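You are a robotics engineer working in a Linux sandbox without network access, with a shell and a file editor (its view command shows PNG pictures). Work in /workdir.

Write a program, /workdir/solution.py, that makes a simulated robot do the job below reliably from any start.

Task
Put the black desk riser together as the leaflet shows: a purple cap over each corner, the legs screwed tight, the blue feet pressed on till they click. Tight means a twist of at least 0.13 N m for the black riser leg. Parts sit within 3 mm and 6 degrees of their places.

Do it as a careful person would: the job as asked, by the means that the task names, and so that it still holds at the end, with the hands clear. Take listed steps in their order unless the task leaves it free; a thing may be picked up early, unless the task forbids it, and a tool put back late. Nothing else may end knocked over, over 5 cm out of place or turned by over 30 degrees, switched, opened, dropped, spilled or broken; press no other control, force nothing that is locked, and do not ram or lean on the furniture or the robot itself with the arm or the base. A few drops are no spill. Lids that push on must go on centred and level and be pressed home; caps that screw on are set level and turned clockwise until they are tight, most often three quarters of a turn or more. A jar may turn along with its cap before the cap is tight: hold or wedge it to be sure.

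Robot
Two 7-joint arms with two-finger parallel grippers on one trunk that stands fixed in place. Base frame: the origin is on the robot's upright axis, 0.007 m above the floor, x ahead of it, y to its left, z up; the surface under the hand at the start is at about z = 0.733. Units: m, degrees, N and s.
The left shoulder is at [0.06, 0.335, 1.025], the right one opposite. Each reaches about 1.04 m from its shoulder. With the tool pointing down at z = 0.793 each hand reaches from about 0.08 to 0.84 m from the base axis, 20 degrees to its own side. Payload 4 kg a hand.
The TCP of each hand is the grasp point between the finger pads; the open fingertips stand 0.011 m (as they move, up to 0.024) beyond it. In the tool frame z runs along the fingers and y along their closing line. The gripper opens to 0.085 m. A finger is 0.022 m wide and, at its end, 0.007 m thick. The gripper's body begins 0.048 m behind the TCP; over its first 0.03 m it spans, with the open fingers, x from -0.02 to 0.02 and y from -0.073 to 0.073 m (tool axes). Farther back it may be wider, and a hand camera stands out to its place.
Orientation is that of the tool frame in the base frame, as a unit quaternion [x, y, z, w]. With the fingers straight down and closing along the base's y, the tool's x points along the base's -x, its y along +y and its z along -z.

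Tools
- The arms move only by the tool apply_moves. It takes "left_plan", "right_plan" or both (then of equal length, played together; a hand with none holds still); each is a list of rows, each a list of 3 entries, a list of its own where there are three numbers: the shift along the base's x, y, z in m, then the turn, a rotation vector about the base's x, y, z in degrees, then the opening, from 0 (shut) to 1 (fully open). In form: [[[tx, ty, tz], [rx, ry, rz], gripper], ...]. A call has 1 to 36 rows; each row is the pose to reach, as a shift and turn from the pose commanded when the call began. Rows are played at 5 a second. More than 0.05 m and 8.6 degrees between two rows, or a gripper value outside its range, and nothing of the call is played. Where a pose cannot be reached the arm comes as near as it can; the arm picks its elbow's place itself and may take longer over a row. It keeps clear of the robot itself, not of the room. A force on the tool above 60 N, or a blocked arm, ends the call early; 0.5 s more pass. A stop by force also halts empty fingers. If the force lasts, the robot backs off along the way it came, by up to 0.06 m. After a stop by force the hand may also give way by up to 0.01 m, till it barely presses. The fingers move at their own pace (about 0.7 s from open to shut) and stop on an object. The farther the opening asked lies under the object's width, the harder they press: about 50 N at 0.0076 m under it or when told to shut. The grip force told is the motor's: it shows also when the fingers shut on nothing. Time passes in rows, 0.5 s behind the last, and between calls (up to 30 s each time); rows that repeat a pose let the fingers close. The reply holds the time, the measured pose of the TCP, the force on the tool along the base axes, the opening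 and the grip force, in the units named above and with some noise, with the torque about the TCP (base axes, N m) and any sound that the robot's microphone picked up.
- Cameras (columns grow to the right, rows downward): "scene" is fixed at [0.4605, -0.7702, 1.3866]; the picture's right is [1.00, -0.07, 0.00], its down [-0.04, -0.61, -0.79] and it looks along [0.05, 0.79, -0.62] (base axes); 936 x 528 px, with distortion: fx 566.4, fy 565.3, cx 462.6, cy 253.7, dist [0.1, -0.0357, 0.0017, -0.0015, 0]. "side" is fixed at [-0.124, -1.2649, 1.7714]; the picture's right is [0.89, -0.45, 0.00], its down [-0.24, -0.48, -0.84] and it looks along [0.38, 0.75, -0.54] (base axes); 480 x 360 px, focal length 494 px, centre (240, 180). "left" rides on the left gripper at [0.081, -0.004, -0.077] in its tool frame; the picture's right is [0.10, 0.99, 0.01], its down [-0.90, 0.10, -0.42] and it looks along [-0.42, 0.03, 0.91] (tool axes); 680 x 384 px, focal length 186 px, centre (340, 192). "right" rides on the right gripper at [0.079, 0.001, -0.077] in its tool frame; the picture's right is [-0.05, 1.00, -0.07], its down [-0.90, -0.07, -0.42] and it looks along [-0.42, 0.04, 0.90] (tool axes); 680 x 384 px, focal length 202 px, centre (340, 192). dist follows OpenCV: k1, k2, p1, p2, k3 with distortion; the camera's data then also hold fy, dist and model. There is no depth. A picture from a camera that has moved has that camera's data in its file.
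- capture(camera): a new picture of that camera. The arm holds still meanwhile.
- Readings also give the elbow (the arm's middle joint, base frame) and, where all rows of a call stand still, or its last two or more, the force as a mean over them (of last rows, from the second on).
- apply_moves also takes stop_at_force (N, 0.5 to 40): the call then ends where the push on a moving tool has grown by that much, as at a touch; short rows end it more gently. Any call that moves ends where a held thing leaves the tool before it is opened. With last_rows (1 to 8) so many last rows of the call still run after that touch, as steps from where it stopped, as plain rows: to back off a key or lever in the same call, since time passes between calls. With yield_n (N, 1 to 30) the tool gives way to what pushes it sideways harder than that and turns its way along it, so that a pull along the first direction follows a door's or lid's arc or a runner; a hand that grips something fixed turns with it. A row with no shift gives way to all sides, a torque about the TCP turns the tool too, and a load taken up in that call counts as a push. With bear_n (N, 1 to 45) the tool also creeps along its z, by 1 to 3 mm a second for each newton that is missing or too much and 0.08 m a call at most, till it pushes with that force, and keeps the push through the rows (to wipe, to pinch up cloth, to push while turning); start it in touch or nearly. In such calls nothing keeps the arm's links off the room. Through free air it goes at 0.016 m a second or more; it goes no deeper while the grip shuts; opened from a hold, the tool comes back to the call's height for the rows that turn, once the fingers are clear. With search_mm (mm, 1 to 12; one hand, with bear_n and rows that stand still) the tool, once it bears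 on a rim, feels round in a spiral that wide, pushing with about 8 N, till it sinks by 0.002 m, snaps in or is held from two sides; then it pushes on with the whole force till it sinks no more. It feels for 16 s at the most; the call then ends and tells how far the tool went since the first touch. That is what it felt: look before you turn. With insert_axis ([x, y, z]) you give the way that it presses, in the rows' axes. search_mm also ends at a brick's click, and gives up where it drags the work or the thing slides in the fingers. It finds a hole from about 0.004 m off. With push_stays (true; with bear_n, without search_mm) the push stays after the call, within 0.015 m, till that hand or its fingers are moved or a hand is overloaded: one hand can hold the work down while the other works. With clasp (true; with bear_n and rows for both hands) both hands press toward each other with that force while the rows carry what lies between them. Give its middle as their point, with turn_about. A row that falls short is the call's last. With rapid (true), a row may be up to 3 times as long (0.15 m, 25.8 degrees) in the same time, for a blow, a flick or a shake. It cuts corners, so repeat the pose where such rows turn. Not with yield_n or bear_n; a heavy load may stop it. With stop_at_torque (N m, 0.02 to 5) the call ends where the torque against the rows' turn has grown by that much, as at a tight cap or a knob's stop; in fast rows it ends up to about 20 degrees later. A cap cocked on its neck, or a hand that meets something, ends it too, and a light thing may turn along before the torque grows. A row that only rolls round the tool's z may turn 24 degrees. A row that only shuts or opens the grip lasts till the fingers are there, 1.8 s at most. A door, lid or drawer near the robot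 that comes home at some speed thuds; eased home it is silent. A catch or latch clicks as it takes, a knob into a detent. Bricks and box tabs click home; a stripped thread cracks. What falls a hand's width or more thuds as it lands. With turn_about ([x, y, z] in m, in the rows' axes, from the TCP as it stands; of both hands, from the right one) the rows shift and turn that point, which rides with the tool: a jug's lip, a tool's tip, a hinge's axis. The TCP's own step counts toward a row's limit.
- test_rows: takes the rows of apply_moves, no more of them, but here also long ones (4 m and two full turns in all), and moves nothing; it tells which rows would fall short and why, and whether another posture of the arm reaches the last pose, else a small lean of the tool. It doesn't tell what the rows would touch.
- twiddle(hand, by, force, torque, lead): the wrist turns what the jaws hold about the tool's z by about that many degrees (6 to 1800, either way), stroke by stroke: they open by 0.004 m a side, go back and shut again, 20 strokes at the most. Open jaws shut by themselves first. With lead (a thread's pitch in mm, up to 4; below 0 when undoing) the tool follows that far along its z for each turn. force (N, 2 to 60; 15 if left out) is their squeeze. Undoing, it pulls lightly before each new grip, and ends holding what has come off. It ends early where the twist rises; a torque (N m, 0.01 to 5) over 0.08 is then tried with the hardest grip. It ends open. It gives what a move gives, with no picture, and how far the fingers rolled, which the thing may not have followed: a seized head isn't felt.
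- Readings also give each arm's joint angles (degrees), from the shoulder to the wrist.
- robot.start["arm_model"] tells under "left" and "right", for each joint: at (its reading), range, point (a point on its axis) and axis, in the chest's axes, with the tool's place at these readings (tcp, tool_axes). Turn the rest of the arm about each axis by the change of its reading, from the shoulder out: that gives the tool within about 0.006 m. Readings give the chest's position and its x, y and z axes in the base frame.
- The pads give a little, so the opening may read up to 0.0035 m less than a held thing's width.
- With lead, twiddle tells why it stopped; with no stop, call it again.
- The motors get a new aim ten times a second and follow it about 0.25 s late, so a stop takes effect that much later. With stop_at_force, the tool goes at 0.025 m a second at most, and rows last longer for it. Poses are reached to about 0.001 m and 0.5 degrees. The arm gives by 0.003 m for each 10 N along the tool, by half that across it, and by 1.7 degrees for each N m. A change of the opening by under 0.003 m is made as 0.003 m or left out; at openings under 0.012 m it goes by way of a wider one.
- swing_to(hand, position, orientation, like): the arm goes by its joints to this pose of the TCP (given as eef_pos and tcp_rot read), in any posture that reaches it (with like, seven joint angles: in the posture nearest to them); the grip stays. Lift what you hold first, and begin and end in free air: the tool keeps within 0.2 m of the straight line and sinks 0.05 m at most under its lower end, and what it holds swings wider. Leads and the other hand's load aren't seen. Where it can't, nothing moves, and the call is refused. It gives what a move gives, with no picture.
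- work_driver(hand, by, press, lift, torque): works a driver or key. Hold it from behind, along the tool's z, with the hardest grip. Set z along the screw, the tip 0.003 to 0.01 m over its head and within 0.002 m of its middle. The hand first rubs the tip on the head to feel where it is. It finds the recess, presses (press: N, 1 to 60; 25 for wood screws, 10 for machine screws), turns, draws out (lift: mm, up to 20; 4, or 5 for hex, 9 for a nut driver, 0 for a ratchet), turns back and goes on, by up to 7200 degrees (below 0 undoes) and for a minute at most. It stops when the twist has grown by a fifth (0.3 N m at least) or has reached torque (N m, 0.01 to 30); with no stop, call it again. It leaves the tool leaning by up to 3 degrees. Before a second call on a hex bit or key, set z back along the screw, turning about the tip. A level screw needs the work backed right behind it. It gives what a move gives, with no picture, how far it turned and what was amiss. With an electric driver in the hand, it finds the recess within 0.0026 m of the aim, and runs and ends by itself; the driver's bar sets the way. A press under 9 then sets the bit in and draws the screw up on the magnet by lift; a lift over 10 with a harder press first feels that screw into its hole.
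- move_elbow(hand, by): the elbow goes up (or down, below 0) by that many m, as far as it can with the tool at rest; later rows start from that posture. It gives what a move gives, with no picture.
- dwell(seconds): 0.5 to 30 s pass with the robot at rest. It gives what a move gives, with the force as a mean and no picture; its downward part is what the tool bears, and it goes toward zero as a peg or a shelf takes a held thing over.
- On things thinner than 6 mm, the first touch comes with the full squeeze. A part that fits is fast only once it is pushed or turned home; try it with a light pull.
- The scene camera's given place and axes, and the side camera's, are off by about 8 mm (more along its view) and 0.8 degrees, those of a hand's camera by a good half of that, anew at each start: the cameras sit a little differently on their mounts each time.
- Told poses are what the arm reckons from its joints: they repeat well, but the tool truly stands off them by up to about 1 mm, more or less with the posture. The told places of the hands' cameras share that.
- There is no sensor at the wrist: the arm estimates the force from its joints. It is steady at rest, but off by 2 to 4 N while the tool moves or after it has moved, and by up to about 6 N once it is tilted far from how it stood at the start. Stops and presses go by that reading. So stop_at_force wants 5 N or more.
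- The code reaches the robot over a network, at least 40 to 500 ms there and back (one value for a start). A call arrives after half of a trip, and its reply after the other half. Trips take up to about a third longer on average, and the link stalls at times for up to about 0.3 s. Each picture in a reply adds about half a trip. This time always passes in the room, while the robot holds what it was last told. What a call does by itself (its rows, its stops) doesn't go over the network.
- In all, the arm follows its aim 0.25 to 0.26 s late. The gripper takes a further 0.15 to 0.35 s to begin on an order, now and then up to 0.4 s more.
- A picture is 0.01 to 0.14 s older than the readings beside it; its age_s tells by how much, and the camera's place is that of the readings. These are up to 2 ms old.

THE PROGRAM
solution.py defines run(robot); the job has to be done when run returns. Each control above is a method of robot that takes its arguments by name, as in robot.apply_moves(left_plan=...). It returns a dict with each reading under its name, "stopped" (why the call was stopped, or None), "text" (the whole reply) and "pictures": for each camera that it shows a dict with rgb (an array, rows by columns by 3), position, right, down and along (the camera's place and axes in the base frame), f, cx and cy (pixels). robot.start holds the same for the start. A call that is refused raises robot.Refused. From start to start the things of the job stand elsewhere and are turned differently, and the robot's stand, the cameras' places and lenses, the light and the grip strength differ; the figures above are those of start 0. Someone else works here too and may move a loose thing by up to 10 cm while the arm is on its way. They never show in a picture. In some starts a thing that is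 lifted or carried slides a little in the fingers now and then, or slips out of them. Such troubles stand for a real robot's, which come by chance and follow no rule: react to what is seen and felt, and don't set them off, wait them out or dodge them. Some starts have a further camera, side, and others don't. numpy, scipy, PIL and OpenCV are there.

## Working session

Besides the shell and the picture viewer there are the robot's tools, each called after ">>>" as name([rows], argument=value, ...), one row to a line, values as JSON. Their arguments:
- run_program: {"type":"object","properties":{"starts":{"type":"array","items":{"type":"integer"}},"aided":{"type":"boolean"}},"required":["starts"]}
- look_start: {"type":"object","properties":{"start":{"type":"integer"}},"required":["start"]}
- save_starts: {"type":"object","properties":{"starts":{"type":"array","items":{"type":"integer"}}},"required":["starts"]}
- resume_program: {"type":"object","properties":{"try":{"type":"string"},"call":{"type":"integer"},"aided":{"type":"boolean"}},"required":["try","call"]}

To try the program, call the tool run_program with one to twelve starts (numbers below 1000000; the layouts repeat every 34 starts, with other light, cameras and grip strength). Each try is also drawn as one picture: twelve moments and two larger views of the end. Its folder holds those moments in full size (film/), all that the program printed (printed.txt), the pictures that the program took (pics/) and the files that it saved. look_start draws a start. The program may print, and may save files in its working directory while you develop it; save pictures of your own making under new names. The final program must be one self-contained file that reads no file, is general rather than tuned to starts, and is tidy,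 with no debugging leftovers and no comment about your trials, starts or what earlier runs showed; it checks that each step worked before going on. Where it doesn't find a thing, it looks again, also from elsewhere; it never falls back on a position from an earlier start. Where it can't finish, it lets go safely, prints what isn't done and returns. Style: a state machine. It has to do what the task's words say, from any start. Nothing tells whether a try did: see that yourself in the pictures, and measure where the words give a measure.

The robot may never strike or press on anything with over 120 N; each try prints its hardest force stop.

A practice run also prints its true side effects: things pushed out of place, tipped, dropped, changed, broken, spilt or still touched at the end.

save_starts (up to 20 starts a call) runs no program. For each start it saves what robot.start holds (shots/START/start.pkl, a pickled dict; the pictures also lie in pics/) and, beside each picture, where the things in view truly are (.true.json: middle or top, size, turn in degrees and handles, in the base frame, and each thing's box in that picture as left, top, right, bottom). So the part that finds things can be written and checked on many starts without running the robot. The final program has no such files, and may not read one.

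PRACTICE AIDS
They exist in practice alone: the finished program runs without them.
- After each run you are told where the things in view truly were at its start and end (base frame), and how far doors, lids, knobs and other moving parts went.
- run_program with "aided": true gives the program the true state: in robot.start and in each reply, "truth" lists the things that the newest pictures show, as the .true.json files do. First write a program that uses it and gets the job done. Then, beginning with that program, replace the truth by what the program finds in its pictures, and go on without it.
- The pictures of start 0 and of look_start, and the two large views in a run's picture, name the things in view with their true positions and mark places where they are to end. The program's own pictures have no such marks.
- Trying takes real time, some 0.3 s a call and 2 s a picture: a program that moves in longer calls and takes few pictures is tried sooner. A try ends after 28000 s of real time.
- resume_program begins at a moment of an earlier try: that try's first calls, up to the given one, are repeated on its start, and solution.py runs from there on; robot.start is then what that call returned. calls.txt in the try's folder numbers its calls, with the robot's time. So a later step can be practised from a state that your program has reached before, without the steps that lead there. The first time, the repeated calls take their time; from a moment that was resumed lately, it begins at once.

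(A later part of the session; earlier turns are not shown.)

```bash
cd /workdir; cat src/f_planner.py
```

```text
# ------------------------------------------------------------------------------------- planning

YAWS = np.arange(0, 360, 15)
PITCHES = np.arange(-130, 131, 10)
HOVER = {CAP: 0.035, LEG: 0.055, FOOT: 0.035}
MOST_ROLL = 0.27  # the sine of the closing line's greatest slope round a lying part
CLUTTER = 0.029  # the height of the boards with their pegs, which are not measured
RELAY_COST = 4.0
TIPPING = 70  # from this tilt a cap that stands on its open edge tips upright
SHOVE, SHOVE_GAP = 0.04, 0.008  # how far a part is pushed, and from how far off


def hand_boxes(opening, closed):
    """Boxes (least and greatest corner, tool frame) round the hand as it shuts from an opening."""
    tip, inner, outer = fingertip(closed), closed / 2, opening / 2
    fingers = np.array([[(-0.011, inner, tip - 0.012), (0.011, outer + 0.0075, tip)],
                        [(-0.011, inner, tip - 0.04), (0.011, outer + 0.016, tip - 0.012)]])
    body = [[(-0.02, -outer - 0.032, -0.05), (0.02, outer + 0.032, tip - 0.04)],
            [(-0.02, -0.07, -0.085), (0.02, 0.07, -0.048)],
            [(-0.055, -0.04, -0.125), (0.09, 0.04, -0.074)],
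            [(0.04, -0.03, -0.125), (0.102, 0.03, -0.082)],
            [(-0.047, -0.047, -0.17), (0.075, 0.047, -0.125)],
            [(-0.048, -0.055, -0.36), (0.048, 0.055, -0.17)]]
    return np.vstack([fingers, np.sort(fingers * (1, -1, 1), axis=1), body])


def box_corners(boxes):
    return np.array([corner for box in boxes for corner in itertools.product(*box.T)])


def clearance(frames, boxes, points):
    """For each of a stack of frames, the least distance between its boxes and some points."""
    reach = norm(box_corners(boxes), axis=1).max() + 0.03
    low, high = frames[:, :3, 3].min(0) - reach, frames[:, :3, 3].max(0) + reach
    low[2] = carry(frames, box_corners(boxes))[..., 2].min() - 0.03
    local = np.float32(carry(inv(frames), points[np.all((points > low) & (points < high), 1)]))
    gaps = [norm(local - np.clip(local, *box), axis=2).min(1, initial=0.03)
            for box in np.float32(boxes)]
    return np.min(gaps, axis=0)


@dataclass
class Plan:
    """How one arm holds a part, and the corner or resting place on the top where it ends."""
    cost: float
    arm: Arm
    pick: np.ndarray  # the tool's pose in the part's axes
    place: np.ndarray  # the part's pose at the end, in the top's axes
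    corner: int | None


@dataclass
class Stroke:
    """How a hand turns a leg."""
    grasps: np.ndarray  # the tool's poses in the leg's axes, clockwise
    angles: np.ndarray  # how far each of them is from the last
    brace: Plan | None  # how the other hand steadies the riser meanwhile


class Planner:
    """Chooses hands, grasps and paths."""

    def __init__(self, world, arms):
        self.world, self.arms = world, arms
        places = np.vstack([world.obstacles()] + [arm.shoulder for arm in arms])
        self.known_area = Hull(places, places[:, :2])

    def other(self, arm):
        return self.arms[self.arms[0] is arm]

    def width(self, kind):
        return 2 * RADIUS[kind] * self.world.size

    def grip_width(self, part):
        return CAP_SIDE * self.world.size if part.upturned_cap else self.width(part.kind)

    def grasp(self, kind, pitch, yaw, standing=True):
        """The tool's pose in a part's axes, pitched about the closing line.

        The fingers go as deep as the part's plate, or the ground that it lies on, lets them.
        """
        size = self.world.size
        cos, sin = np.abs([np.cos(np.radians(pitch)), np.sin(np.radians(pitch))])
        if standing:
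            depth = 0.014 if kind == LEG else 0.006
            lowest = {CAP: PLATE + 2, LEG: LEG_LENGTH - 31, FOOT: 12}[kind] * size
            height = lowest + depth * cos + 0.011 * sin
        else:
            dip = min(abs(np.sin(np.radians(yaw))), MOST_ROLL) * (RADIUS[kind] * size + JAW_PLAY)
            depth = min(0.008, (RADIUS[kind] * size - 0.002 - 0.011 * cos - dip) / max(sin, 0.6))
            slant = max(0, 0.011 / max(sin, 0.5) - depth / max(cos, 0.01))
            height = {LEG: 90, FOOT: 14}[kind] * size - slant / 2
            height = height if abs(pitch) <= 90 else HEIGHT[kind] * size - height
        return tool_pose((0, 0, height), yaw, pitch) @ rise(depth - fingertip(self.width(kind)))

    def end_grasp(self, side, yaw):
        """The tool's pose in a lying foot's axes, with the pads on its mouth and its sole."""
        width = self.width(FOOT)
        depth = (width / 2 - 0.006) * np.cos(np.radians(yaw)) ** 2 - 0.001
        return (tool_pose((0, 0, FOOT_HEIGHT / 2 * self.world.size), yaw, 90) @ spin(90 * side)
                @ rise(depth - fingertip(width)))

    def straying(self, tools):
        """A cost for a hand that sticks out of the area in which things have been seen."""
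        body = carry(tools, box_corners(hand_boxes(0.04, 0.04)[5:]))
        return np.maximum((self.known_area.distance(body[..., :2]).max(1) - 0.07) / 0.025, 0) ** 2

    def passes_other_hand(self, arm, tools):
        """Whether an arm keeps clear of the hand that waits at home."""
        other = self.other(arm).home[:3, 3]
        wrist = arm.shoulder + arm.to_wrist(tools)
        points = np.linspace(wrist, tools[..., :3, 3], 4)
        return norm((points - other)[..., :2], axis=-1).min(0) > 0.19

    def costs(self, arm, kind, tools, usable=True, ignored=None, width=None):
        """The cost of having the hand round a part, or another width, at an array of poses."""
        lean = 180 - tilt(tools)
        cost = (lean / 35) ** 2 + (arm.strain(tools) + arm.strain(rise(HOVER[kind]) @ tools)) / 2
        usable = usable & np.isfinite(cost) & (lean < 62) & self.passes_other_hand(arm, tools)
        if usable.any():
            width = self.width(kind) if width is None else width
            boxes = hand_boxes(width + JAW_PLAY * (width > 0), width)
            body = carry(tools[usable], box_corners(boxes[5:]))
            gap = clearance(tools[usable], boxes, self.world.obstacles(ignored))
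            gap = np.minimum(gap, body[..., 2].min(1) - self.world.table - 0.018)
            cost[usable] += (np.where(gap < 0.0015, np.inf, np.maximum(2.5 - gap / 0.005, 0) ** 2)
                             + self.straying(tools[usable]))
        return np.where(usable, cost, np.inf)

    def grasps(self, part):
        """All tool poses round a part, in its axes, by pitch and yaw."""
        standing = part.kind == CAP or tilt(part.pose) < 45
        sides = (-1, 1) if part.kind == FOOT and not standing else ()
        return np.array([[self.grasp(part.kind, pitch, yaw, standing) for yaw in YAWS]
                         for pitch in PITCHES]
                        + [[self.end_grasp(side, yaw) for yaw in YAWS] for side in sides])

    def options(self, part, grasps, frame, most_roll=0.1):
        """Costs by arm, pitch and yaw of holding a part at a pose."""
        tools, usable, extra = frame @ grasps, True, 0
        if part.kind == CAP:
            usable, extra = np.abs(PITCHES)[:, None] <= 30, (PITCHES[:, None] / 30) ** 2
        elif lies(frame):
            roll = np.abs(tools[..., 2, 1])
            usable, extra = roll < most_roll, 8 * roll
        return np.array([self.costs(arm, part.kind, tools, usable, part.pose) + extra
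                         for arm in self.arms])

    def plan(self, part, corners, active):
        """The best next move for a part that is to end at one of some corners, or None."""
        if part.upturned_cap:
            return self.turn_over(part)
        kind, world, grasps = part.kind, self.world, self.grasps(part)

        def link(start, end, any_spin):
            """The least cost from one pose to another, with its arm, pitch, yaw and end yaw."""
            total = start[..., :, None] + end[..., None, :]
            if not any_spin:
                total = total + np.where(np.eye(len(YAWS)), 0, np.inf)
            return total.min(), np.unravel_index(total.argmin(), total.shape)

        def plan_for(cost, choice, frame, corner):
            arm, pitch, yaw, end_yaw = choice
            place = inv(world.top) @ frame @ spin(YAWS[end_yaw] - YAWS[yaw])
            return Plan(cost, self.arms[arm], grasps[pitch, yaw], place, corner)

        source = self.options(part, grasps, part.pose, MOST_ROLL)
        source[int(self.arms[0] is active)] += 0.3
        source[:, len(PITCHES):] += 3
        for closing_line in part.blocked:
            source += 10 * ((part.pose @ grasps)[..., :3, 1] @ closing_line) ** 8
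        seats = {corner: self.options(part, grasps, world.seat(corner, kind)) for corner in corners}
        for seat in seats.values():  # the awkward corners are served while there is a choice
            seat -= 1.2 * min(seat.min(), 5)
        plans = [plan_for(*link(source, seat, kind != CAP), world.seat(corner, kind), corner)
                 for corner, seat in seats.items()]
        if min(plan.cost for plan in plans) > source.min() + RELAY_COST - 1:
            for frame in self.resting_places(part):
                rest = self.options(part, grasps, frame)
                for turn in range(0, len(YAWS), 2) if kind == CAP else [0]:
                    turned = np.roll(rest, -turn, axis=2)
                    onward = min(link(turned, seat, kind != CAP)[0] for seat in seats.values())
                    cost, choice = link(source, turned, kind != CAP)
                    risk = RELAY_COST * (2 if kind == LEG or lies(frame) else 1)
                    plans.append(plan_for(cost + onward + risk, choice,
                                          frame @ spin(YAWS[turn]), None))
        best = min(plans, key=lambda plan: plan.cost)
        return best if np.isfinite(best.cost) else None

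    def turn_over(self, part):
        """The best next move for a cap that lies on its collar, or None.

        It is taken by its sides and leant on its open edge until it tips upright. Where no hand
        can do that, it is first laid down turned to suit.
        """
        world, size, width = self.world, self.world.size, self.grip_width(part)
        spots = np.reshape([spot @ spin(yaw) for spot in self.free_spots(part) for yaw in YAWS],
                           (-1, 4, 4))
        moves, costs = [], []
        for arm, skirt, pitch in itertools.product(self.arms, np.eye(3)[:2], range(120, 211, 5)):
            grasp = (tool_pose((CAP_MIDDLE + 18 * skirt - 2 * UP) * size, heading(skirt), -pitch)
                     @ rise(0.008 - fingertip(width)))
            on_edge = (pose(-20 * size * skirt, TIPPING * np.cross(skirt, UP))
                       @ pose((CAP_SIDE / 2 * skirt - CAP_MIDDLE) * size))
            frames = np.vstack([[part.pose], spots @ rise(COLLAR * size) @ FLIP, spots @ on_edge])
            cost = self.costs(arm, CAP, frames @ grasp, ignored=part.pose, width=width)
            cost[0] += sum(10 * ((part.pose @ grasp)[:3, 1] @ line) ** 8 for line in part.blocked)
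            moves.append((arm, grasp, inv(world.top) @ frames[1:]))
            costs.append(cost)
        here, laid, leant = np.split(np.array(costs), [1, 1 + len(spots)], axis=1)
        onward = np.min(laid + leant.min(1, keepdims=True, initial=np.inf), axis=0)
        total = here + np.hstack([laid + onward + RELAY_COST, leant])
        if np.isinf(total.min(initial=np.inf)):
            return None
        move, end = np.unravel_index(total.argmin(), total.shape)
        arm, grasp, places = moves[move]
        return Plan(total.min(), arm, grasp, places[end], None)

    def shove(self, part):
        """The arm, the first tool pose and the way of a push that makes a part easier to grip."""
        world, kind, grasps = self.world, part.kind, self.grasps(part)
        middle = world.middle(kind, part.pose)
        body = carry(part.pose, world.part_points(kind)) - middle
        others = world.obstacles(part.pose) - middle
        others = others[(others[:, 2] > body[:, 2].min() + 0.005) & (norm(others, axis=1) < 0.15)]
        heights = body[:, 2].min() + min(np.ptp(body[:, 2]), 0.024) * np.array([0.3, 0.75])
        attitudes = np.array([tool_pose((height + 0.011 * np.sin(np.radians(lean))) * UP, yaw, lean)
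                              @ spin(roll) @ rise(-fingertip(0)) for height, yaw, lean, roll in
                              itertools.product(heights, YAWS, (0, 20, 40, 55), (0, 90, 180, 270))])
        options = []
        for way in prism(circle(1, 16), 0):
            rooms = [norm(body[:, None] + share * SHOVE * way - others, axis=2).min(initial=1)
                     for share in np.linspace(0, 1, 5)]
            if min(rooms) < min(rooms[0] - MM, 0.005):
                continue
            gain = min(self.options(part, grasps, pose(SHOVE * way) @ part.pose).min(), 15)
            gain += way @ unit(middle - world.top[:3, 3]) + sum(4 * (way @ old) ** 8
                                                                for old in part.shoves)
            rear = (body[np.abs(body @ np.cross(UP, way)) < 0.014] @ way).min()
            starts = pose(middle + (rear - 0.011 - SHOVE_GAP) * way) @ attitudes
            for arm in self.arms:
                costs = self.costs(arm, kind, starts, width=0) + 100 * attitudes[:, 2, 3]
                for share in (0.5, 1):
                    tools = pose(share * (SHOVE_GAP + SHOVE) * way) @ starts
                    costs += self.costs(arm, kind, tools, np.isfinite(costs), part.pose, width=0)
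                options.append((gain + costs.min() / 3, arm, starts[costs.argmin()], way))
        cost, *push = min(options, key=lambda option: option[0], default=[np.inf])
        if np.isinf(cost):
            raise Trouble(f"no hand can get at the {kind}")
        return push

    def free_spots(self, part):
        """Poses on the top's face that no other loose part is near."""
        others = [other.pose for other in self.world.loose if other is not part]
        spots = [self.world.top @ pose(np.array([x, y, 0]) * self.world.size)
                 for x, y in [(0, -50), (-45, -45), (45, -45), (0, 10)]]
        return [spot for spot in spots if all(apart(spot, other) > 0.08 for other in others)]

    def resting_places(self, part):
        """Free poses on the top where a part can be put down to be gripped anew."""
        world, kind, spots = self.world, part.kind, self.free_spots(part)
        places = [spot @ rise(SKIRT * world.size * (kind == CAP)) for spot in spots]
        if kind != CAP and tilt(part.pose) > 45:
            on_side = (pose((0, 0, RADIUS[kind] * world.size), (0, -90, 0))
                       @ rise(-HEIGHT[kind] / 2 * world.size))
            places += [spot @ spin(yaw) @ on_side for spot in spots[-1:] for yaw in YAWS[::2]]
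        return places

    def rest(self, part, arm, held):
        """The plan that stands a part which is already in the hand on the top."""
        frames = np.array([frame @ spin(yaw) for frame in self.resting_places(part)
                           for yaw in YAWS if tilt(frame) < 45]).reshape(-1, 4, 4)
        costs = self.costs(arm, part.kind, frames @ inv(held))
        if np.isinf(costs.min(initial=np.inf)):
            return Plan(0, arm, inv(held), inv(self.world.top) @ part.pose, None)
        return Plan(0, arm, inv(held), inv(self.world.top) @ frames[costs.argmin()], None)

    def hold(self, arm, corner, away_from=None):
        """The plan to grip the uppermost part at a corner, leaving room toward another corner."""
        kind = self.world.mounted[corner][-1]
        seat = self.world.seat(corner, kind)
        grasps = np.array([self.grasp(kind, pitch, yaw) for yaw in YAWS
                           for pitch in range(-20, 40 if kind == CAP else 70, 10)])
        tools, usable = seat @ grasps, True
        if away_from is not None:
            toward = unit((self.world.seat(away_from, kind) - seat)[:3, 3])
            usable = (tools[:, :3, 0] @ toward < 0.3) & (tools[:, :3, 2] @ toward > -0.1)
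        costs = self.costs(arm, kind, tools, usable, seat)
        return Plan(costs.min(), arm, grasps[costs.argmin()], inv(self.world.top) @ seat, corner)

    def brace(self, arm, corner):
        """The plan by which an arm steadies its end of the riser for work at a corner, or None."""
        work = self.world.seat(corner, CAP)
        seats = enumerate(self.world.seat(other, CAP) for other in range(len(STUDS)))
        plans = [self.hold(arm, other, corner) for other, seat in seats
                 if apart(seat, work) > 0.2 and (seat - work)[1, 3] * arm.side > 0.1]
        return min((plan for plan in plans if plan.cost < 8), key=lambda plan: plan.cost,
                   default=None)

    def stroke(self, corner, braced):
        """The plan and the stroke that turn a corner's leg fastest."""
        leg, place = self.world.seat(corner, LEG), self.world.seat(corner, LEG, pose())
        yaws, options = np.arange(112, -113, -8), []
        braces = {arm: self.brace(self.other(arm), corner) if braced else None for arm in self.arms}
        for arm, pitch in itertools.product(self.arms, range(0, 60, 10)):
            outward = heading(leg[:3, 3] - arm.shoulder) - heading(leg[:3, 0])
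            grasps = np.array([rise(0.004) @ self.grasp(LEG, pitch, outward + yaw) for yaw in yaws])
            good = ((self.costs(arm, LEG, leg @ grasps, ignored=leg) < 8)
                    & (arm.posture(leg @ grasps)[0] < 0.712))
            for usable, run in itertools.groupby(range(len(yaws)), key=lambda index: good[index]):
                run = list(run)
                if usable and len(run) > 3:
                    cost = (pitch / 3 + arm.strain(leg @ grasps[run[0]]) - len(run)
                            + 20 * (braces[arm] is None))
                    run = run if pitch else run[::2]
                    options.append((Plan(cost, arm, grasps[run[len(run) // 2]], place, corner),
                                    Stroke(grasps[run], yaws[run] - yaws[run[-1]], braces[arm])))
        if not options:
            raise Trouble("no hand can turn the leg")
        return min(options, key=lambda option: option[0].cost)

    def room(self, arm, tools, load):
        """The least room that the hand and its load (kind, pose in the tool frame) have."""
        tools, points = np.array(tools), self.world.obstacles()
        width = float(arm.read("width"))
        bodies = [(tools, hand_boxes(max(width, arm.opening), min(width, 0.04)))]
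        if load:
            corners = self.world.part_points(load[0])
            bodies.append((tools @ load[1], np.array([[corners.min(0), corners.max(0)]])))
        return min(min(clearance(frames, boxes, points).min(),
                       carry(frames, box_corners(boxes))[..., 2].min() - self.world.table - CLUTTER)
                   for frames, boxes in bodies)

    def crossing(self, arm, start, goal, load=None):
        """The lowest level route from over one pose to over another that is clear."""
        options = []
        for height in max(start[2, 3], goal[2, 3]) + np.arange(0, 0.36, 0.02):
            route = arm.route(*(rise(height - end[2, 3]) @ end for end in (start, goal)))
            options.append((self.room(arm, route, load), route))
            if options[-1][0] > 0.016:
                break
        room, route = max(options, key=lambda option: option[0])
        if room < 0.002:
            raise Trouble("there is no clear way for the hand")
        return route
```

```bash
cd /workdir; sed -n 1,330p src/g_job.py
```

```text
# -------------------------------------------------------------------------------------- the job

ORDER = (CAP, LEG, FOOT)
GLIMPSED, RECOGNISED, CERTAIN = 0.4, 0.5, 0.65  # qualities of a fit
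MOST_GAP = {CAP: 0.0045, LEG: 0.006, FOOT: 0.008}  # over the seat, for a part that has gone on
UNSEEN_SLIP = 0.0035  # so far a part may have slid in the fingers without showing it
CLOSE_LOOK = {CAP: 0.088, LEG: 0.135, FOOT: 0.088}
PROBES = MM * np.array([(0, 0), (0, 0), (3, 0), (-3, 0), (0, 2), (0, -2)])
TIGHT = 0.13
TORQUE_DOUBT = 0.35  # by so much the arm's own estimate of a twist may be off
STROKE_PUSH, STROKE_SLOPE, TRIAL_STROKE = 27, 0.38, 80
HARDEST_SQUEEZE, HARDEST_PUSH = 0.0085, 45
FEWEST_TURNS, MOST_TURNS = 2, 9
MOST_TROUBLES = 25
MOST_SEARCHES, MOST_INSPECTIONS, MOST_SHOVES, MOST_FASTENINGS = 7, 30, 6, 4  # for each part


class Job:
    """The state machine: each state is a method that returns the next state."""

    def __init__(self, robot):
        self.robot = robot
        self.arms = [Arm(robot, name) for name in ("left", "right")]
        self.world = self.planner = None
        self.part = self.plan = None
        self.views = []
        self.held = None  # the part's pose in the tool frame while it is gripped
        self.stroke, self.drag, self.turns = None, 0.0, 0.0
        self.placed = self.fastened = False
        self.troubles = self.searches = self.inspections = self.attempts = self.fastenings = 0
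        self.doubtful = []  # the kinds of the mounted parts that could not be made fast

    def run(self):
        state = self.find_top
        while state:
            try:
                state = state()
            except (Trouble, self.robot.Refused) as trouble:
                print(f"{state.__name__}: {trouble}")
                self.troubles += 1
                if state == self.finish:
                    state = self.report
                elif state == self.give_up:
                    state = self.finish
                else:
                    state = self.recover if self.troubles < MOST_TROUBLES else self.give_up

    # ---- moving and looking

    def use(self, arm):
        """Makes an arm the working one; the other waits at home."""
        self.arm = self.arms[self.arms[0] is arm]
        if not self.arm.at_home:
            self.travel(self.arm.porch)
            self.arm.swing_home()
        self.arm = arm

    def travel(self, goal, above=False):
        """Goes up, across and down to a pose, or stays above it where that is not clear."""
        arm = self.arm
        arm.aim = arm.pose
        if self.planner is None:
            return arm.follow(arm.route(arm.aim, goal))
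        load = None if self.held is None else (self.part.kind, self.held)
        if above:
            goal = self.planner.crossing(arm, goal, goal, load)[0]
        across = self.planner.crossing(arm, arm.aim, goal, load)
        arm.follow(arm.route(arm.aim, across[0]), across, arm.route(across[-1], goal))

    def look_from(self, place, yaw=0, lean=20):
        """A picture with the TCP at or over a place; yaw counts from the line to the shoulder."""
        self.travel(tool_pose(place, heading(place - self.arm.shoulder) + yaw, lean), above=True)
        return self.arm.look()

    def look_at(self, place, distance, aside=0.0):
        """A picture with the fingers pointing beside a place, leaning as suits the arm."""
        if self.held is None:
            self.arm.opening = 0.07
        leans = np.arange(-40, 56, 5)
        tools = np.array([tool_pose(place, heading(place - self.arm.shoulder), lean)
                          @ pose((0, aside, -distance)) for lean in leans])
        costs = np.minimum(self.arm.strain(tools), 9) + ((leans - 15) / 30) ** 2
        self.travel(tools[costs.argmin()], above=True)
        return self.arm.look()

    def look_aslant(self, place, way):
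        """A picture of a place with the camera off to one side and no finger in between."""
        arm, like = self.arm, self.views[0]
        choices = np.array(list(itertools.product(range(-90, 91, 30), range(-20, 51, 10),
                                                  (0.03, 0.08, 0.13))))
        tools = np.array([arm.within_reach(tool_pose(place + offset * way + 0.16 * UP,
                                                     heading(place - arm.shoulder) + yaw, lean)
                                           @ pose(-arm.mount.told[:3, 3]))
                          for yaw, lean, offset in choices])
        cameras = tools @ arm.mount.told
        choices[:, 2] = (cameras[:, :3, 3] - place) @ way / (way @ way)
        hidden = [np.mean(~like.shows(like.project(place + prism(circle(0.02), 0), camera)))
                  for camera in cameras]
        costs = (np.minimum(arm.strain(tools), 99) + self.planner.straying(tools)
                 + 12 * np.array(hidden)
                 + norm((choices - (0, 10, 0.13)) / (70, 35, 0.035), axis=1) ** 2)
        self.travel(tools[costs.argmin()], above=True)
        return arm.look()

    def overview(self, top, variant=0):
        """Pictures of the working arm's half of the table; each variant looks from elsewhere."""
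        outward, back = -self.arm.side * top[:3, 0], top[:3, 1]
        shift = 0.05 * circle(1, 5)[2 * variant % 5] * (variant > 0)
        self.arm.opening = FULL_OPENING
        return [self.look_from(top[:3, 3] + (out + shift[0]) * outward + (depth + shift[1]) * back
                               + (0.28 - 0.05 * (variant % 2)) * UP, 0, lean)
                for out, depth, lean in [(0.3, -0.15, 22), (0.28, 0.05, 28), (0.08, 0.02, 35),
                                         (0.05, -0.17, 15)]]

    def calibration_views(self, top):
        """Pictures of the top with the working hand turned and leaning in many ways."""
        toward = unit((self.arm.shoulder - top[:3, 3]) * (1, 1, 0))
        return [self.look_from(top[:3, 3] + back * toward + height * UP, yaw, lean)
                for back, height, yaw, lean in [(0.06, 0.2, -100, 0), (0.06, 0.19, -65, 25),
                                                (0.03, 0.16, 0, 25), (0.06, 0.19, 65, 25),
                                                (0.06, 0.2, 100, 0)]]

    def held_shape(self, view):
        if self.held is None:
            return []
        return placed(self.world.shapes[self.part.kind], view.tool @ self.held)

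    def track_top(self, view):
        self.world.track_top(view, self.held_shape(view))

    def take_stock(self, views):
        """Lists the loose parts that the pictures show."""
        world = self.world
        world.loose = []
        for kind, heights in [(LEG, TALL), (LEG, LOW), (CAP, LOW), (FOOT, LOW)]:
            count = len(self.open_corners(kind))
            found = [part for part in world.loose if part.kind == kind]
            if sum(part.quality > CERTAIN for part in found) < count:
                found += world.find_parts(views, kind, heights)
                found.sort(key=lambda part: -part.quality)
                world.loose = ([part for part in world.loose if part.kind != kind]
                               + [part for part in found[:count] if part.quality > GLIMPSED])

    def open_corners(self, kind):
        return [corner for corner, kinds in enumerate(self.world.mounted) if kind not in kinds]

    def kind_due(self):
        """All caps come before the legs, and all legs before the feet."""
        return next((kind for kind in ORDER if self.open_corners(kind)), None)

    def grips_part(self):
        return (abs(self.arm.read("width") - self.planner.grip_width(self.part)) < 0.0045
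                and self.arm.read("grip_force") > 5)

    def check_grip(self):
        if not self.grips_part():
            raise Trouble(f"the {self.part.kind} is not between the fingers")

    def gap(self):
        """How high the held part is over the place where it is to end."""
        return (self.arm.pose @ self.held)[2, 3] - (self.world.top @ self.plan.place)[2, 3]

    def hover(self, plan):
        """Brings a plan's open hand over the uppermost part at its corner."""
        arm, kind = plan.arm, self.world.mounted[plan.corner][-1]
        self.arm, arm.opening = arm, self.planner.width(kind) + JAW_PLAY
        over = rise(HOVER[kind]) @ self.world.top @ plan.place @ plan.pick
        self.travel(over)
        arm.settle(over)

    def enclose(self, plan):
        """Lowers a plan's open hand round the uppermost part at its corner."""
        kind = self.world.mounted[plan.corner][-1]
        self.hover(plan)
        plan.arm.shift(-HOVER[kind] * UP, step=0.005, stop_at_force=8)
        if apart(plan.arm.pose, self.world.top @ plan.place @ plan.pick) > 0.003:
            raise Trouble(f"the fingers do not get round the mounted {kind}")

    def let_go(self):
        """Takes the load off the hand, opens it a little and lifts it off the part."""
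        arm, kind = self.arm, self.part.kind
        arm.relax()
        arm.grip(max(arm.read("width"), self.planner.width(kind)) + JAW_PLAY)
        self.held = None
        arm.shift(HOVER[kind] * UP)

    def push_until_click(self):
        """Pushes down ever harder until there is a click, the fingers slide or it is too hard."""
        arm = self.arm
        height = arm.pose[2, 3]
        for _ in range(12):
            if (arm.clicked or arm.read("ft_force")[2] > HARDEST_PUSH
                    or arm.pose[2, 3] < height - 0.009 or arm.push_down(5)):
                break

    def grip_leg(self, angle):
        """Grips the leg at most an angle before the stroke's end; returns the poses from there."""
        arm, stroke = self.arm, self.stroke
        tools = self.world.top @ self.plan.place @ stroke.grasps
        here = np.argmin([norm(turn_between(arm.aim, tool)) for tool in tools])
        first = np.argmax(stroke.angles <= angle)
        arm.play(tools[np.linspace(here, first, abs(here - first) + 1, dtype=int)])
        arm.grip(self.planner.width(LEG) - arm.squeeze)
        self.check_grip()
        self.turns += stroke.angles[first] / 360
        return tools[first:]

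    def drive_leg(self, path):
        """Aims the hand that grips the leg along a path; returns its downward push at the end."""
        arm = self.arm
        if arm.play([*steps_between(arm.aim, path[0], 0.012), *path]):
            raise Trouble("the leg or the top gave way")
        self.check_grip()
        return (arm.pose[2, 3] - arm.aim[2, 3]) / arm.give

    def free_leg(self):
        self.arm.relax()
        self.arm.grip(self.planner.width(LEG) + 0.009)

    # ---- states: finding things

    def find_top(self):
        """Brings the arms home, finds the top and tunes both cameras on it."""
        views = [arm.look() for arm in self.arms]
        for arm in self.arms:
            arm.swing_home()
        lookouts = list(itertools.product([0.42, 0.54], self.arms))
        while True:
            fits = [fit_top([view], spot_top(view), MM, [10, 8, 5, 3, 2, 2]) for view in views[-2:]]
            top, size, _, share = max(fits, key=lambda fit: fit[3])
            if share > 0.65:
                break
            if not lookouts:
                print("The riser's top is nowhere to be seen.")
                return self.finish
            ahead, arm = lookouts.pop(0)
            self.use(arm)
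            views.append(self.look_from(np.array([ahead, 0.13 * arm.side, 1.08]), 0, 30))
        for arm in self.arms[::-1]:
            self.use(arm)
            views += self.overview(top) + self.calibration_views(top)
        for reaches in ([12, 10, 8, 5], FINE):
            top, size, errors, share = fit_top(views, top, size, reaches)
            for mount, error in errors:
                mount.error = error
        if share < 0.6:
            raise Trouble("the pictures of the top do not agree")
        self.world = World(top, size)
        self.world.find_leaflet(views)
        self.take_stock(views)
        self.planner = Planner(self.world, self.arms)
        return self.choose if len(self.world.loose) == len(ORDER) * len(STUDS) else self.search

    def search(self):
        """Looks over the whole table again."""
        self.searches += 1
        views = []
        for arm in sorted(self.arms, key=lambda arm: arm is not self.arm):
            self.use(arm)
            views += self.overview(self.world.top, self.searches)
        self.take_stock(views)
        return self.choose

    def choose(self):
        """Picks the next part."""
        kind = self.kind_due()
        if kind is None:
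            return self.finish
        parts = [part for part in self.world.loose if part.kind == kind]
        if not parts:
            return self.search if self.searches < MOST_SEARCHES else self.finish
        self.part = min(parts, key=lambda part: part.failures + (part.quality < CERTAIN)
                        + norm(part.pose[:3, 3] - self.arm.shoulder))
        return self.inspect

    def inspect(self):
        """Measures the part from close by and plans its move."""
        part, world = self.part, self.world
        self.inspections += 1
        if self.inspections > MOST_INSPECTIONS:
            return self.give_up
        middle = world.middle(part.kind, part.pose)
        self.use(min(self.arms, key=lambda arm: norm(middle - arm.shoulder)
                     - 0.15 * (arm is self.arm)))
        distance = CLOSE_LOOK[FOOT if lies(part.pose) else part.kind]
        self.views = [self.look_at(middle, distance, aside) for aside in (-0.06, 0.06)]
        seen = world.recognise(self.views, part.kind, middle)
        if part.kind != CAP and lies(seen.pose) and seen.quality > GLIMPSED:
            way = seen.pose[:3, 2] if part.kind == FOOT else 0.6 * np.cross(UP, seen.pose[:3, 2])
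            place = world.middle(part.kind, seen.pose)
            self.views += [self.look_aslant(place, way), self.look_aslant(place, -way)]
            seen = world.recognise(self.views, part.kind, place)
        seen = world.right_way_round(self.views, seen)
        if seen.quality < RECOGNISED:
            return self.lose_part
        unmoved = norm(world.middle(part.kind, seen.pose) - middle) < 0.003
        part.sightings = part.sightings * unmoved + 1
        part.pose, part.quality = seen.pose, seen.quality
        if part.kind != CAP and lies(part.pose):
            part.pose = part.pose @ spin(heading(part.pose[2, :2]))
        self.plan = self.planner.plan(part, self.open_corners(part.kind), self.arm)
        return self.shove if self.plan is None or len(part.blocked) > 2 else self.approach

    def lose_part(self):
        print(f"A {self.part.kind} is not where it was.")
        self.world.loose.remove(self.part)
        return self.search if self.searches < MOST_SEARCHES else self.choose

    # ---- states: moving a part

    def shove(self):
        """Pushes a part that cannot be gripped into the open, with the shut fingers."""
        part = self.part
        if len(part.shoves) == MOST_SHOVES:
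            raise Trouble(f"no hand can take the {part.kind}")
        arm, start, way = self.planner.shove(part)
        part.shoves.append(way)
        part.blocked = []
        self.use(arm)
        arm.opening = 0
        self.travel(rise(HOVER[part.kind]) @ start)
        if arm.slide(start, step=0.005, stop_at_force=6):
            arm.shift(0.003 * UP)
        if apart(arm.pose, start) < 0.011:
            arm.shift((SHOVE_GAP + SHOVE) * way, step=0.005, stop_at_force=6)
            moved = max(0, (arm.pose - start)[:3, 3] @ way - SHOVE_GAP)
            part.pose = pose(moved * way) @ part.pose
            arm.shift(-SHOVE_GAP * way)
        arm.shift(HOVER[part.kind] * UP)
```

```bash
cd /workdir; sed -n 331,600p src/g_job.py; cat dev/extra.py
```

```text
        return self.inspect

    def approach(self):
        """Hovers over the part, makes sure that it is still there and lowers the open hand."""
        part, plan, world = self.part, self.plan, self.world
        self.use(plan.arm)
        arm = self.arm
        arm.opening = self.planner.grip_width(part) + JAW_PLAY
        closing_line = (part.pose @ plan.pick)[:3, 1]
        away = HOVER[part.kind] * unit(UP - closing_line * closing_line[2])
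        self.travel(pose(away) @ part.pose @ plan.pick)
        view = arm.look()
        now = world.refine([view], part.kind, part.pose, rough=False)
        if now.quality > RECOGNISED and apart(now.pose, part.pose) < 0.005:
            part.pose = world.refine(self.views + [view], part.kind, part.pose, rough=False).pose
        elif part.sightings < 2:
            return self.inspect
        arm.settle(pose(away) @ part.pose @ plan.pick)
        arm.shift(-away, step=0.005, stop_at_force=7)
        if apart(arm.pose, part.pose @ plan.pick) > 0.003:
            part.blocked.append(closing_line)
            raise Trouble(f"something is in the way beside the {part.kind}")
        return self.pick_up

    def pick_up(self):
        arm, part = self.arm, self.part
        arm.grip(0)
        if not self.grips_part():
            part.blocked.append(arm.pose[:3, 1])
            raise Trouble(f"the fingers miss the {part.kind}")
        self.held = inv(arm.pose) @ part.pose
        self.world.loose.remove(part)
        arm.shift(HOVER[part.kind] * UP, step=0.012)
        self.check_grip()
        self.attempts = 0
        return self.carry

    def carry(self):
        self.travel(rise(HOVER[CAP]) @ self.world.top @ self.plan.place @ inv(self.held))
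        self.check_grip()
        return self.align

    def align(self):
        """Measures the held part and the top in one picture and brings the two in line."""
        arm, kind, corner, world = self.arm, self.part.kind, self.plan.corner, self.world
        view = arm.look()
        self.held, _ = world.fit_held(view, kind, self.held)
        if corner is not None:
            self.track_top(view)
            if kind == LEG and world.lacks_cap(view, corner, self.held_shape(view)):
                world.mounted[corner].clear()
                self.plan = self.planner.rest(self.part, arm, self.held)
                raise Trouble("a cap has left its corner")
        probe = arm.pose[:2, :2] @ PROBES[self.attempts]
        arm.settle(pose((*probe, 0.026 if kind == FOOT else 0.02)) @ world.top @ self.plan.place
                   @ inv(self.held))
        self.check_grip()
        return self.set_down if corner is None else self.insert

    def set_down(self):
        """Rests the part on the top, to be gripped anew."""
        self.arm.shift(-(self.gap() + 0.003) * UP, step=0.003, stop_at_force=5)
        self.part.pose = self.arm.pose @ self.held
        self.part.blocked = []
        self.world.loose.append(self.part)
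        self.let_go()
        if self.part.upturned_cap or self.part.kind != self.kind_due():
            return self.search
        return self.inspect

    def insert(self):
        """Lowers the part onto its stud or leg and feels whether it went all the way."""
        arm, kind = self.arm, self.part.kind
        arm.clicked = False
        arm.shift(-(self.gap() + 0.008) * UP, step=0.003, stop_at_force=6)
        if self.gap() > MOST_GAP[kind]:
            self.check_grip()
            arm.feel_round()
        if abs(self.gap()) < MOST_GAP[kind] + UNSEEN_SLIP:
            return self.release
        arm.shift((HOVER[CAP] - self.gap()) * UP)
        self.check_grip()
        self.attempts += 1
        if self.attempts == len(PROBES):
            self.plan = self.planner.rest(self.part, arm, self.held)
            raise Trouble(f"the {kind} does not go on")
        return self.align

    def release(self):
        """Leaves the part at its corner; a foot is first pushed home in the grip."""
        kind, corner = self.part.kind, self.plan.corner
        if kind == FOOT:
            self.push_until_click()
        self.fastened = self.arm.clicked if kind == FOOT else kind == CAP
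        self.turns, self.fastenings = 0.0, 0
        self.world.mounted[corner].append(kind)
        self.placed = True
        self.let_go()
        return self.verify

    # ---- states: making a part fast

    def verify(self):
        """Looks whether the part sits in its place."""
        world, kind, corner = self.world, self.part.kind, self.plan.corner
        for aside in (0.04, -0.06):
            view = self.look_at(world.middle(kind, world.seat(corner, kind)), CLOSE_LOOK[kind],
                                aside)
            self.track_top(view)
            seat = world.seat(corner, kind)
            seen = world.refine([view], kind, seat, rough=False)
            if seen.quality > RECOGNISED and apart(seen.pose, seat) < MOST_GAP[kind]:
                break
        else:
            world.mounted[corner].remove(kind)
            self.placed = False
            raise Trouble(f"the {kind} does not sit at its corner")
        if not self.fastened:
            self.fastenings += 1
            if self.fastenings <= MOST_FASTENINGS:
                return self.reach_leg if kind == LEG else self.press
            self.doubtful.append(kind)
        self.placed = False
        self.searches = self.inspections = 0
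        return self.choose

    def reach_leg(self):
        """Puts one hand round the leg while the other grips the riser at its far end."""
        self.plan, self.stroke = self.planner.stroke(self.plan.corner, self.fastenings < 3)
        brace = self.stroke.brace
        if brace is None:
            self.use(self.plan.arm)
            self.enclose(self.plan)
            return self.try_leg
        for plan in sorted([self.plan, brace], key=lambda plan: plan.arm is not self.arm):
            self.enclose(plan)
        brace.arm.grip(self.planner.width(self.world.mounted[brace.corner][-1]) - 0.002)
        self.arm = self.plan.arm
        return self.try_leg

    def try_leg(self):
        """Measures the twist that the leg bears, with a push and then a short, level stroke.

        The push shows how much the fingers can drag. While the leg follows them, all that drag
        keeps pointing down. Once it is seated they slip round it and sink, and the part of the
        drag that no longer points down is the twist.
        """
        arm = self.arm
        tools = rise(-STROKE_PUSH * arm.give) @ self.grip_leg(TRIAL_STROKE)
        self.drag = self.drive_leg(tools[:1])
        idle = arm.read("torque")[2]
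        push = min(self.drive_leg(tools), self.drag)
        twist = arm.read("torque")[2] - idle - TORQUE_DOUBT
        if (self.drag - push) * arm.give > 0.0045:
            twist = self.planner.width(LEG) / 2 * np.sqrt(self.drag ** 2 - push ** 2)
        self.free_leg()
        if twist > TIGHT and self.turns > FEWEST_TURNS:
            self.fastened = True
            return self.leave_leg
        if self.turns > MOST_TURNS:
            self.turns = FEWEST_TURNS
            raise Trouble("the leg does not get tight")
        if self.drag < STROKE_PUSH - 4 and arm.squeeze < HARDEST_SQUEEZE:
            arm.squeeze += 0.0013 if self.drag > 0.6 * STROKE_PUSH else 0.0026
            return self.try_leg
        return self.screw

    def screw(self):
        """Turns the leg clockwise by one stroke, with the fingers dragging down along it."""
        arm, stroke, tools = self.arm, self.stroke, self.grip_leg(360)
        ramp = STROKE_SLOPE * self.planner.width(LEG) / 2 * np.radians(stroke.angles)
        depth = max(STROKE_PUSH * arm.give, STROKE_PUSH / 2 * arm.give + ramp[0])
        push = self.drive_leg([rise(height - depth) @ tool for height, tool in zip(ramp, tools)])
        resisted = (self.drag - push) * arm.give > 0.003 or arm.read("torque")[2] > 0.7
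        drifted = norm((arm.pose - arm.aim)[:2, 3]) > 0.003
        self.free_leg()
        if drifted and stroke.brace is None:
            self.track_top(arm.look())
        return self.try_leg if resisted or self.turns > MOST_TURNS else self.screw

    def leave_leg(self):
        for arm in self.arms:
            arm.withdraw()
        self.use(self.arm)
        return self.verify

    def press(self):
        """Presses the foot home with the tips of the shut fingers."""
        plan = min((self.planner.hold(arm, self.plan.corner) for arm in self.arms),
                   key=lambda plan: plan.cost)
        if np.isinf(plan.cost):
            raise Trouble("no hand can press the foot")
        arm, foot = plan.arm, self.world.top @ plan.place
        self.use(arm)
        self.hover(plan)
        arm.grip(0)
        over = arm.pose
        tip = over @ pose((0.011 * np.clip(-10 * over[2, 0], -1, 1), 0, fingertip(0)))
        touch = pose((foot @ rise(FOOT_HEIGHT * self.world.size) - tip)[:3, 3]) @ over
        arm.settle(rise(0.012) @ touch)
        arm.clicked = False
        arm.shift(-0.018 * UP, step=0.003, stop_at_force=6)
        self.push_until_click()
        if not arm.clicked and apart(arm.pose, touch) < 0.01:
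            arm.bear_down(HARDEST_PUSH)
        self.fastened = arm.clicked
        arm.slide(over)
        return self.verify

    # ---- states: trouble and the end

    def recover(self):
        """Frees the hands, finds the top again and goes on with what is left."""
        world = self.world
        if self.held is not None and not self.grips_part():
            print(f"The {self.part.kind} slipped out of the fingers.")
            self.held = None
        for arm in self.arms:
            if arm is self.arm and self.held is not None:
                arm.shift(HOVER[LEG] * UP)
            else:
                arm.withdraw()
        self.use(self.arm)
        if self.planner is None:
            return self.find_top
        self.track_top(self.look_at(world.top[:3, 3], 0.26, 0.1 * (-1) ** self.troubles))
        self.attempts = 0
        if self.placed:
            return self.verify
        if self.held is not None:
            return self.carry
        if self.part in world.loose:
            self.part.failures += 1
            return self.choose
        return self.search

    def give_up(self):
        """Puts down what the hand holds."""
        if self.held is not None and self.grips_part():
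            self.plan = self.planner.rest(self.part, self.arm, self.held)
            self.carry()
            self.set_down()
        return self.finish

    def finish(self):
        """Takes the hands well clear of the work."""
        self.held = None
        for arm in self.arms:
            arm.withdraw()
        for arm in self.arms:
            self.use(arm)
        return self.report

    def report(self):
        undone = [f"{len(self.open_corners(kind))} corner(s) without a {kind}"
                  for kind in ORDER if self.open_corners(kind)] if self.world else ["everything"]
        if self.placed:
            self.doubtful.append(self.part.kind)
        undone += [f"a {kind} that is not known to be fast" for kind in self.doubtful]
        print("Not done: " + "; ".join(undone) if undone else "The riser is assembled.")


def run(robot):
    Job(robot).run()

def _drive(j, r, path):
    a = j.arm; L('    stroke %s lean %.0f n %d sq %.1f grip %.0f push %.1f Fz %.1f lag %.1f off %s T %.2f turns %.1f' % (a.name, 180 - tilt(a.pose), len(path), a.squeeze * 1000, a.read('grip_force'), r, a.read('ft_force')[2], (a.pose[2, 3] - a.aim[2, 3]) * 1000, (a.pose - a.aim)[:2, 3] * 1000, a.read('torque')[2], j.turns))
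_wrap(Job, 'drive_leg', _drive)
def _free(j, r):
    if _S['truth'] and _S['state'] == 'try_leg':
        j.arm.look(); T = _S['truth']; leg = j.world.top @ j.plan.place
        L('      true', [(o['foot_top_z'][0], o['yaw'], o['tilt']) for o in T if o['name'] == _NAME[LEG] and norm(np.array(o['centre'][:2]) - leg[:2, 3]) < .03], 'seat %.4f' % leg[2, 3], [(o['centre'][:2], o['yaw']) for o in T if 'top' in o['name']])
_wrap(Job, 'free_leg', _free)
_fr = Arm.feel_round
def feel_round(a):
    j = _S['job']; t = _S['t']; g = j.gap() * 1000; _fr(a)
    L('    felt gap %.1f -> %.1f' % (g, j.gap() * 1000), 'off', ((j.arm.pose @ j.held) - j.world.top @ j.plan.place)[:2, 3] * 1000, 'dt %.0f' % (_S['t'] - t))
Arm.feel_round = feel_round

def _flip(self, part):
    """The best next move for a cap that lies on its collar, or None.

    It is taken by its sides and leant on its open edge until it tips upright. Where no hand
    can do that, it is first laid down turned to suit.
    """
    world, size, width = self.world, self.world.size, self.grip_width(part)
    spots = np.reshape([spot @ spin(yaw) for spot in self.free_spots(part) for yaw in YAWS],
                       (-1, 4, 4))
    moves, costs = [], []
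    for arm, skirt, pitch in itertools.product(self.arms, np.eye(3)[:2], range(-30, 61, 5)):
        grasp = (tool_pose((CAP_MIDDLE + 18 * skirt + 7 * UP) * size, heading(-skirt), pitch)
                 @ rise(0.008 - fingertip(width)))
        on_edge = (pose(-20 * size * skirt, 114 * np.cross(skirt, UP))
                   @ pose((CAP_SIDE / 2 * skirt - CAP_MIDDLE) * size))
        frames = np.vstack([[part.pose], spots @ rise(SKIRT * size), spots @ on_edge])
        cost = self.costs(arm, CAP, frames @ grasp, ignored=part.pose, width=width)
        cost[0] += sum(10 * ((part.pose @ grasp)[:3, 1] @ line) ** 8 for line in part.blocked)
        moves.append((arm, grasp, inv(world.top) @ frames[1:]))
        costs.append(cost)
    here, laid, leant = np.split(np.array(costs), [1, 1 + len(spots)], axis=1)
    onward = np.min(laid + leant.min(1, keepdims=True, initial=np.inf), axis=0)
    total = here + np.hstack([laid + onward + RELAY_COST, leant])
    if np.isinf(total.min(initial=np.inf)):
        return None
    move, end = np.unravel_index(total.argmin(), total.shape)
    arm, grasp, places = moves[move]
    return Plan(total.min(), arm, grasp, places[end], None)


_F = dict(done=set(), on=False, lack=True)
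_pl = Planner.plan
def plan(P, part, corners, active):
    _F['on'] = part.kind == CAP and len(corners) in (4, 2) and len(corners) not in _F['done'] and not part.upturned_cap
    p = _F['on'] and _flip(P, part)
    if not p:
        _F['on'] = False; return _pl(P, part, corners, active)
    if tilt(p.place) > 90: _F['done'].add(len(corners))
    L('   FLIP plan', p.cost, tilt(p.place)); return p
Planner.plan = plan
_gw = Planner.grip_width
Planner.grip_width = lambda P, part: CAP_SIDE * P.world.size if _F['on'] else _gw(P, part)
_lc = World.lacks_cap
def lacks_cap(*a):
    r = _F['lack'] or _lc(*a); _F['lack'] = False; return r
World.lacks_cap = lacks_cap
def reach_leg(j): return j.finish
Job.reach_leg = reach_leg
MOST_TROUBLES = 8
```

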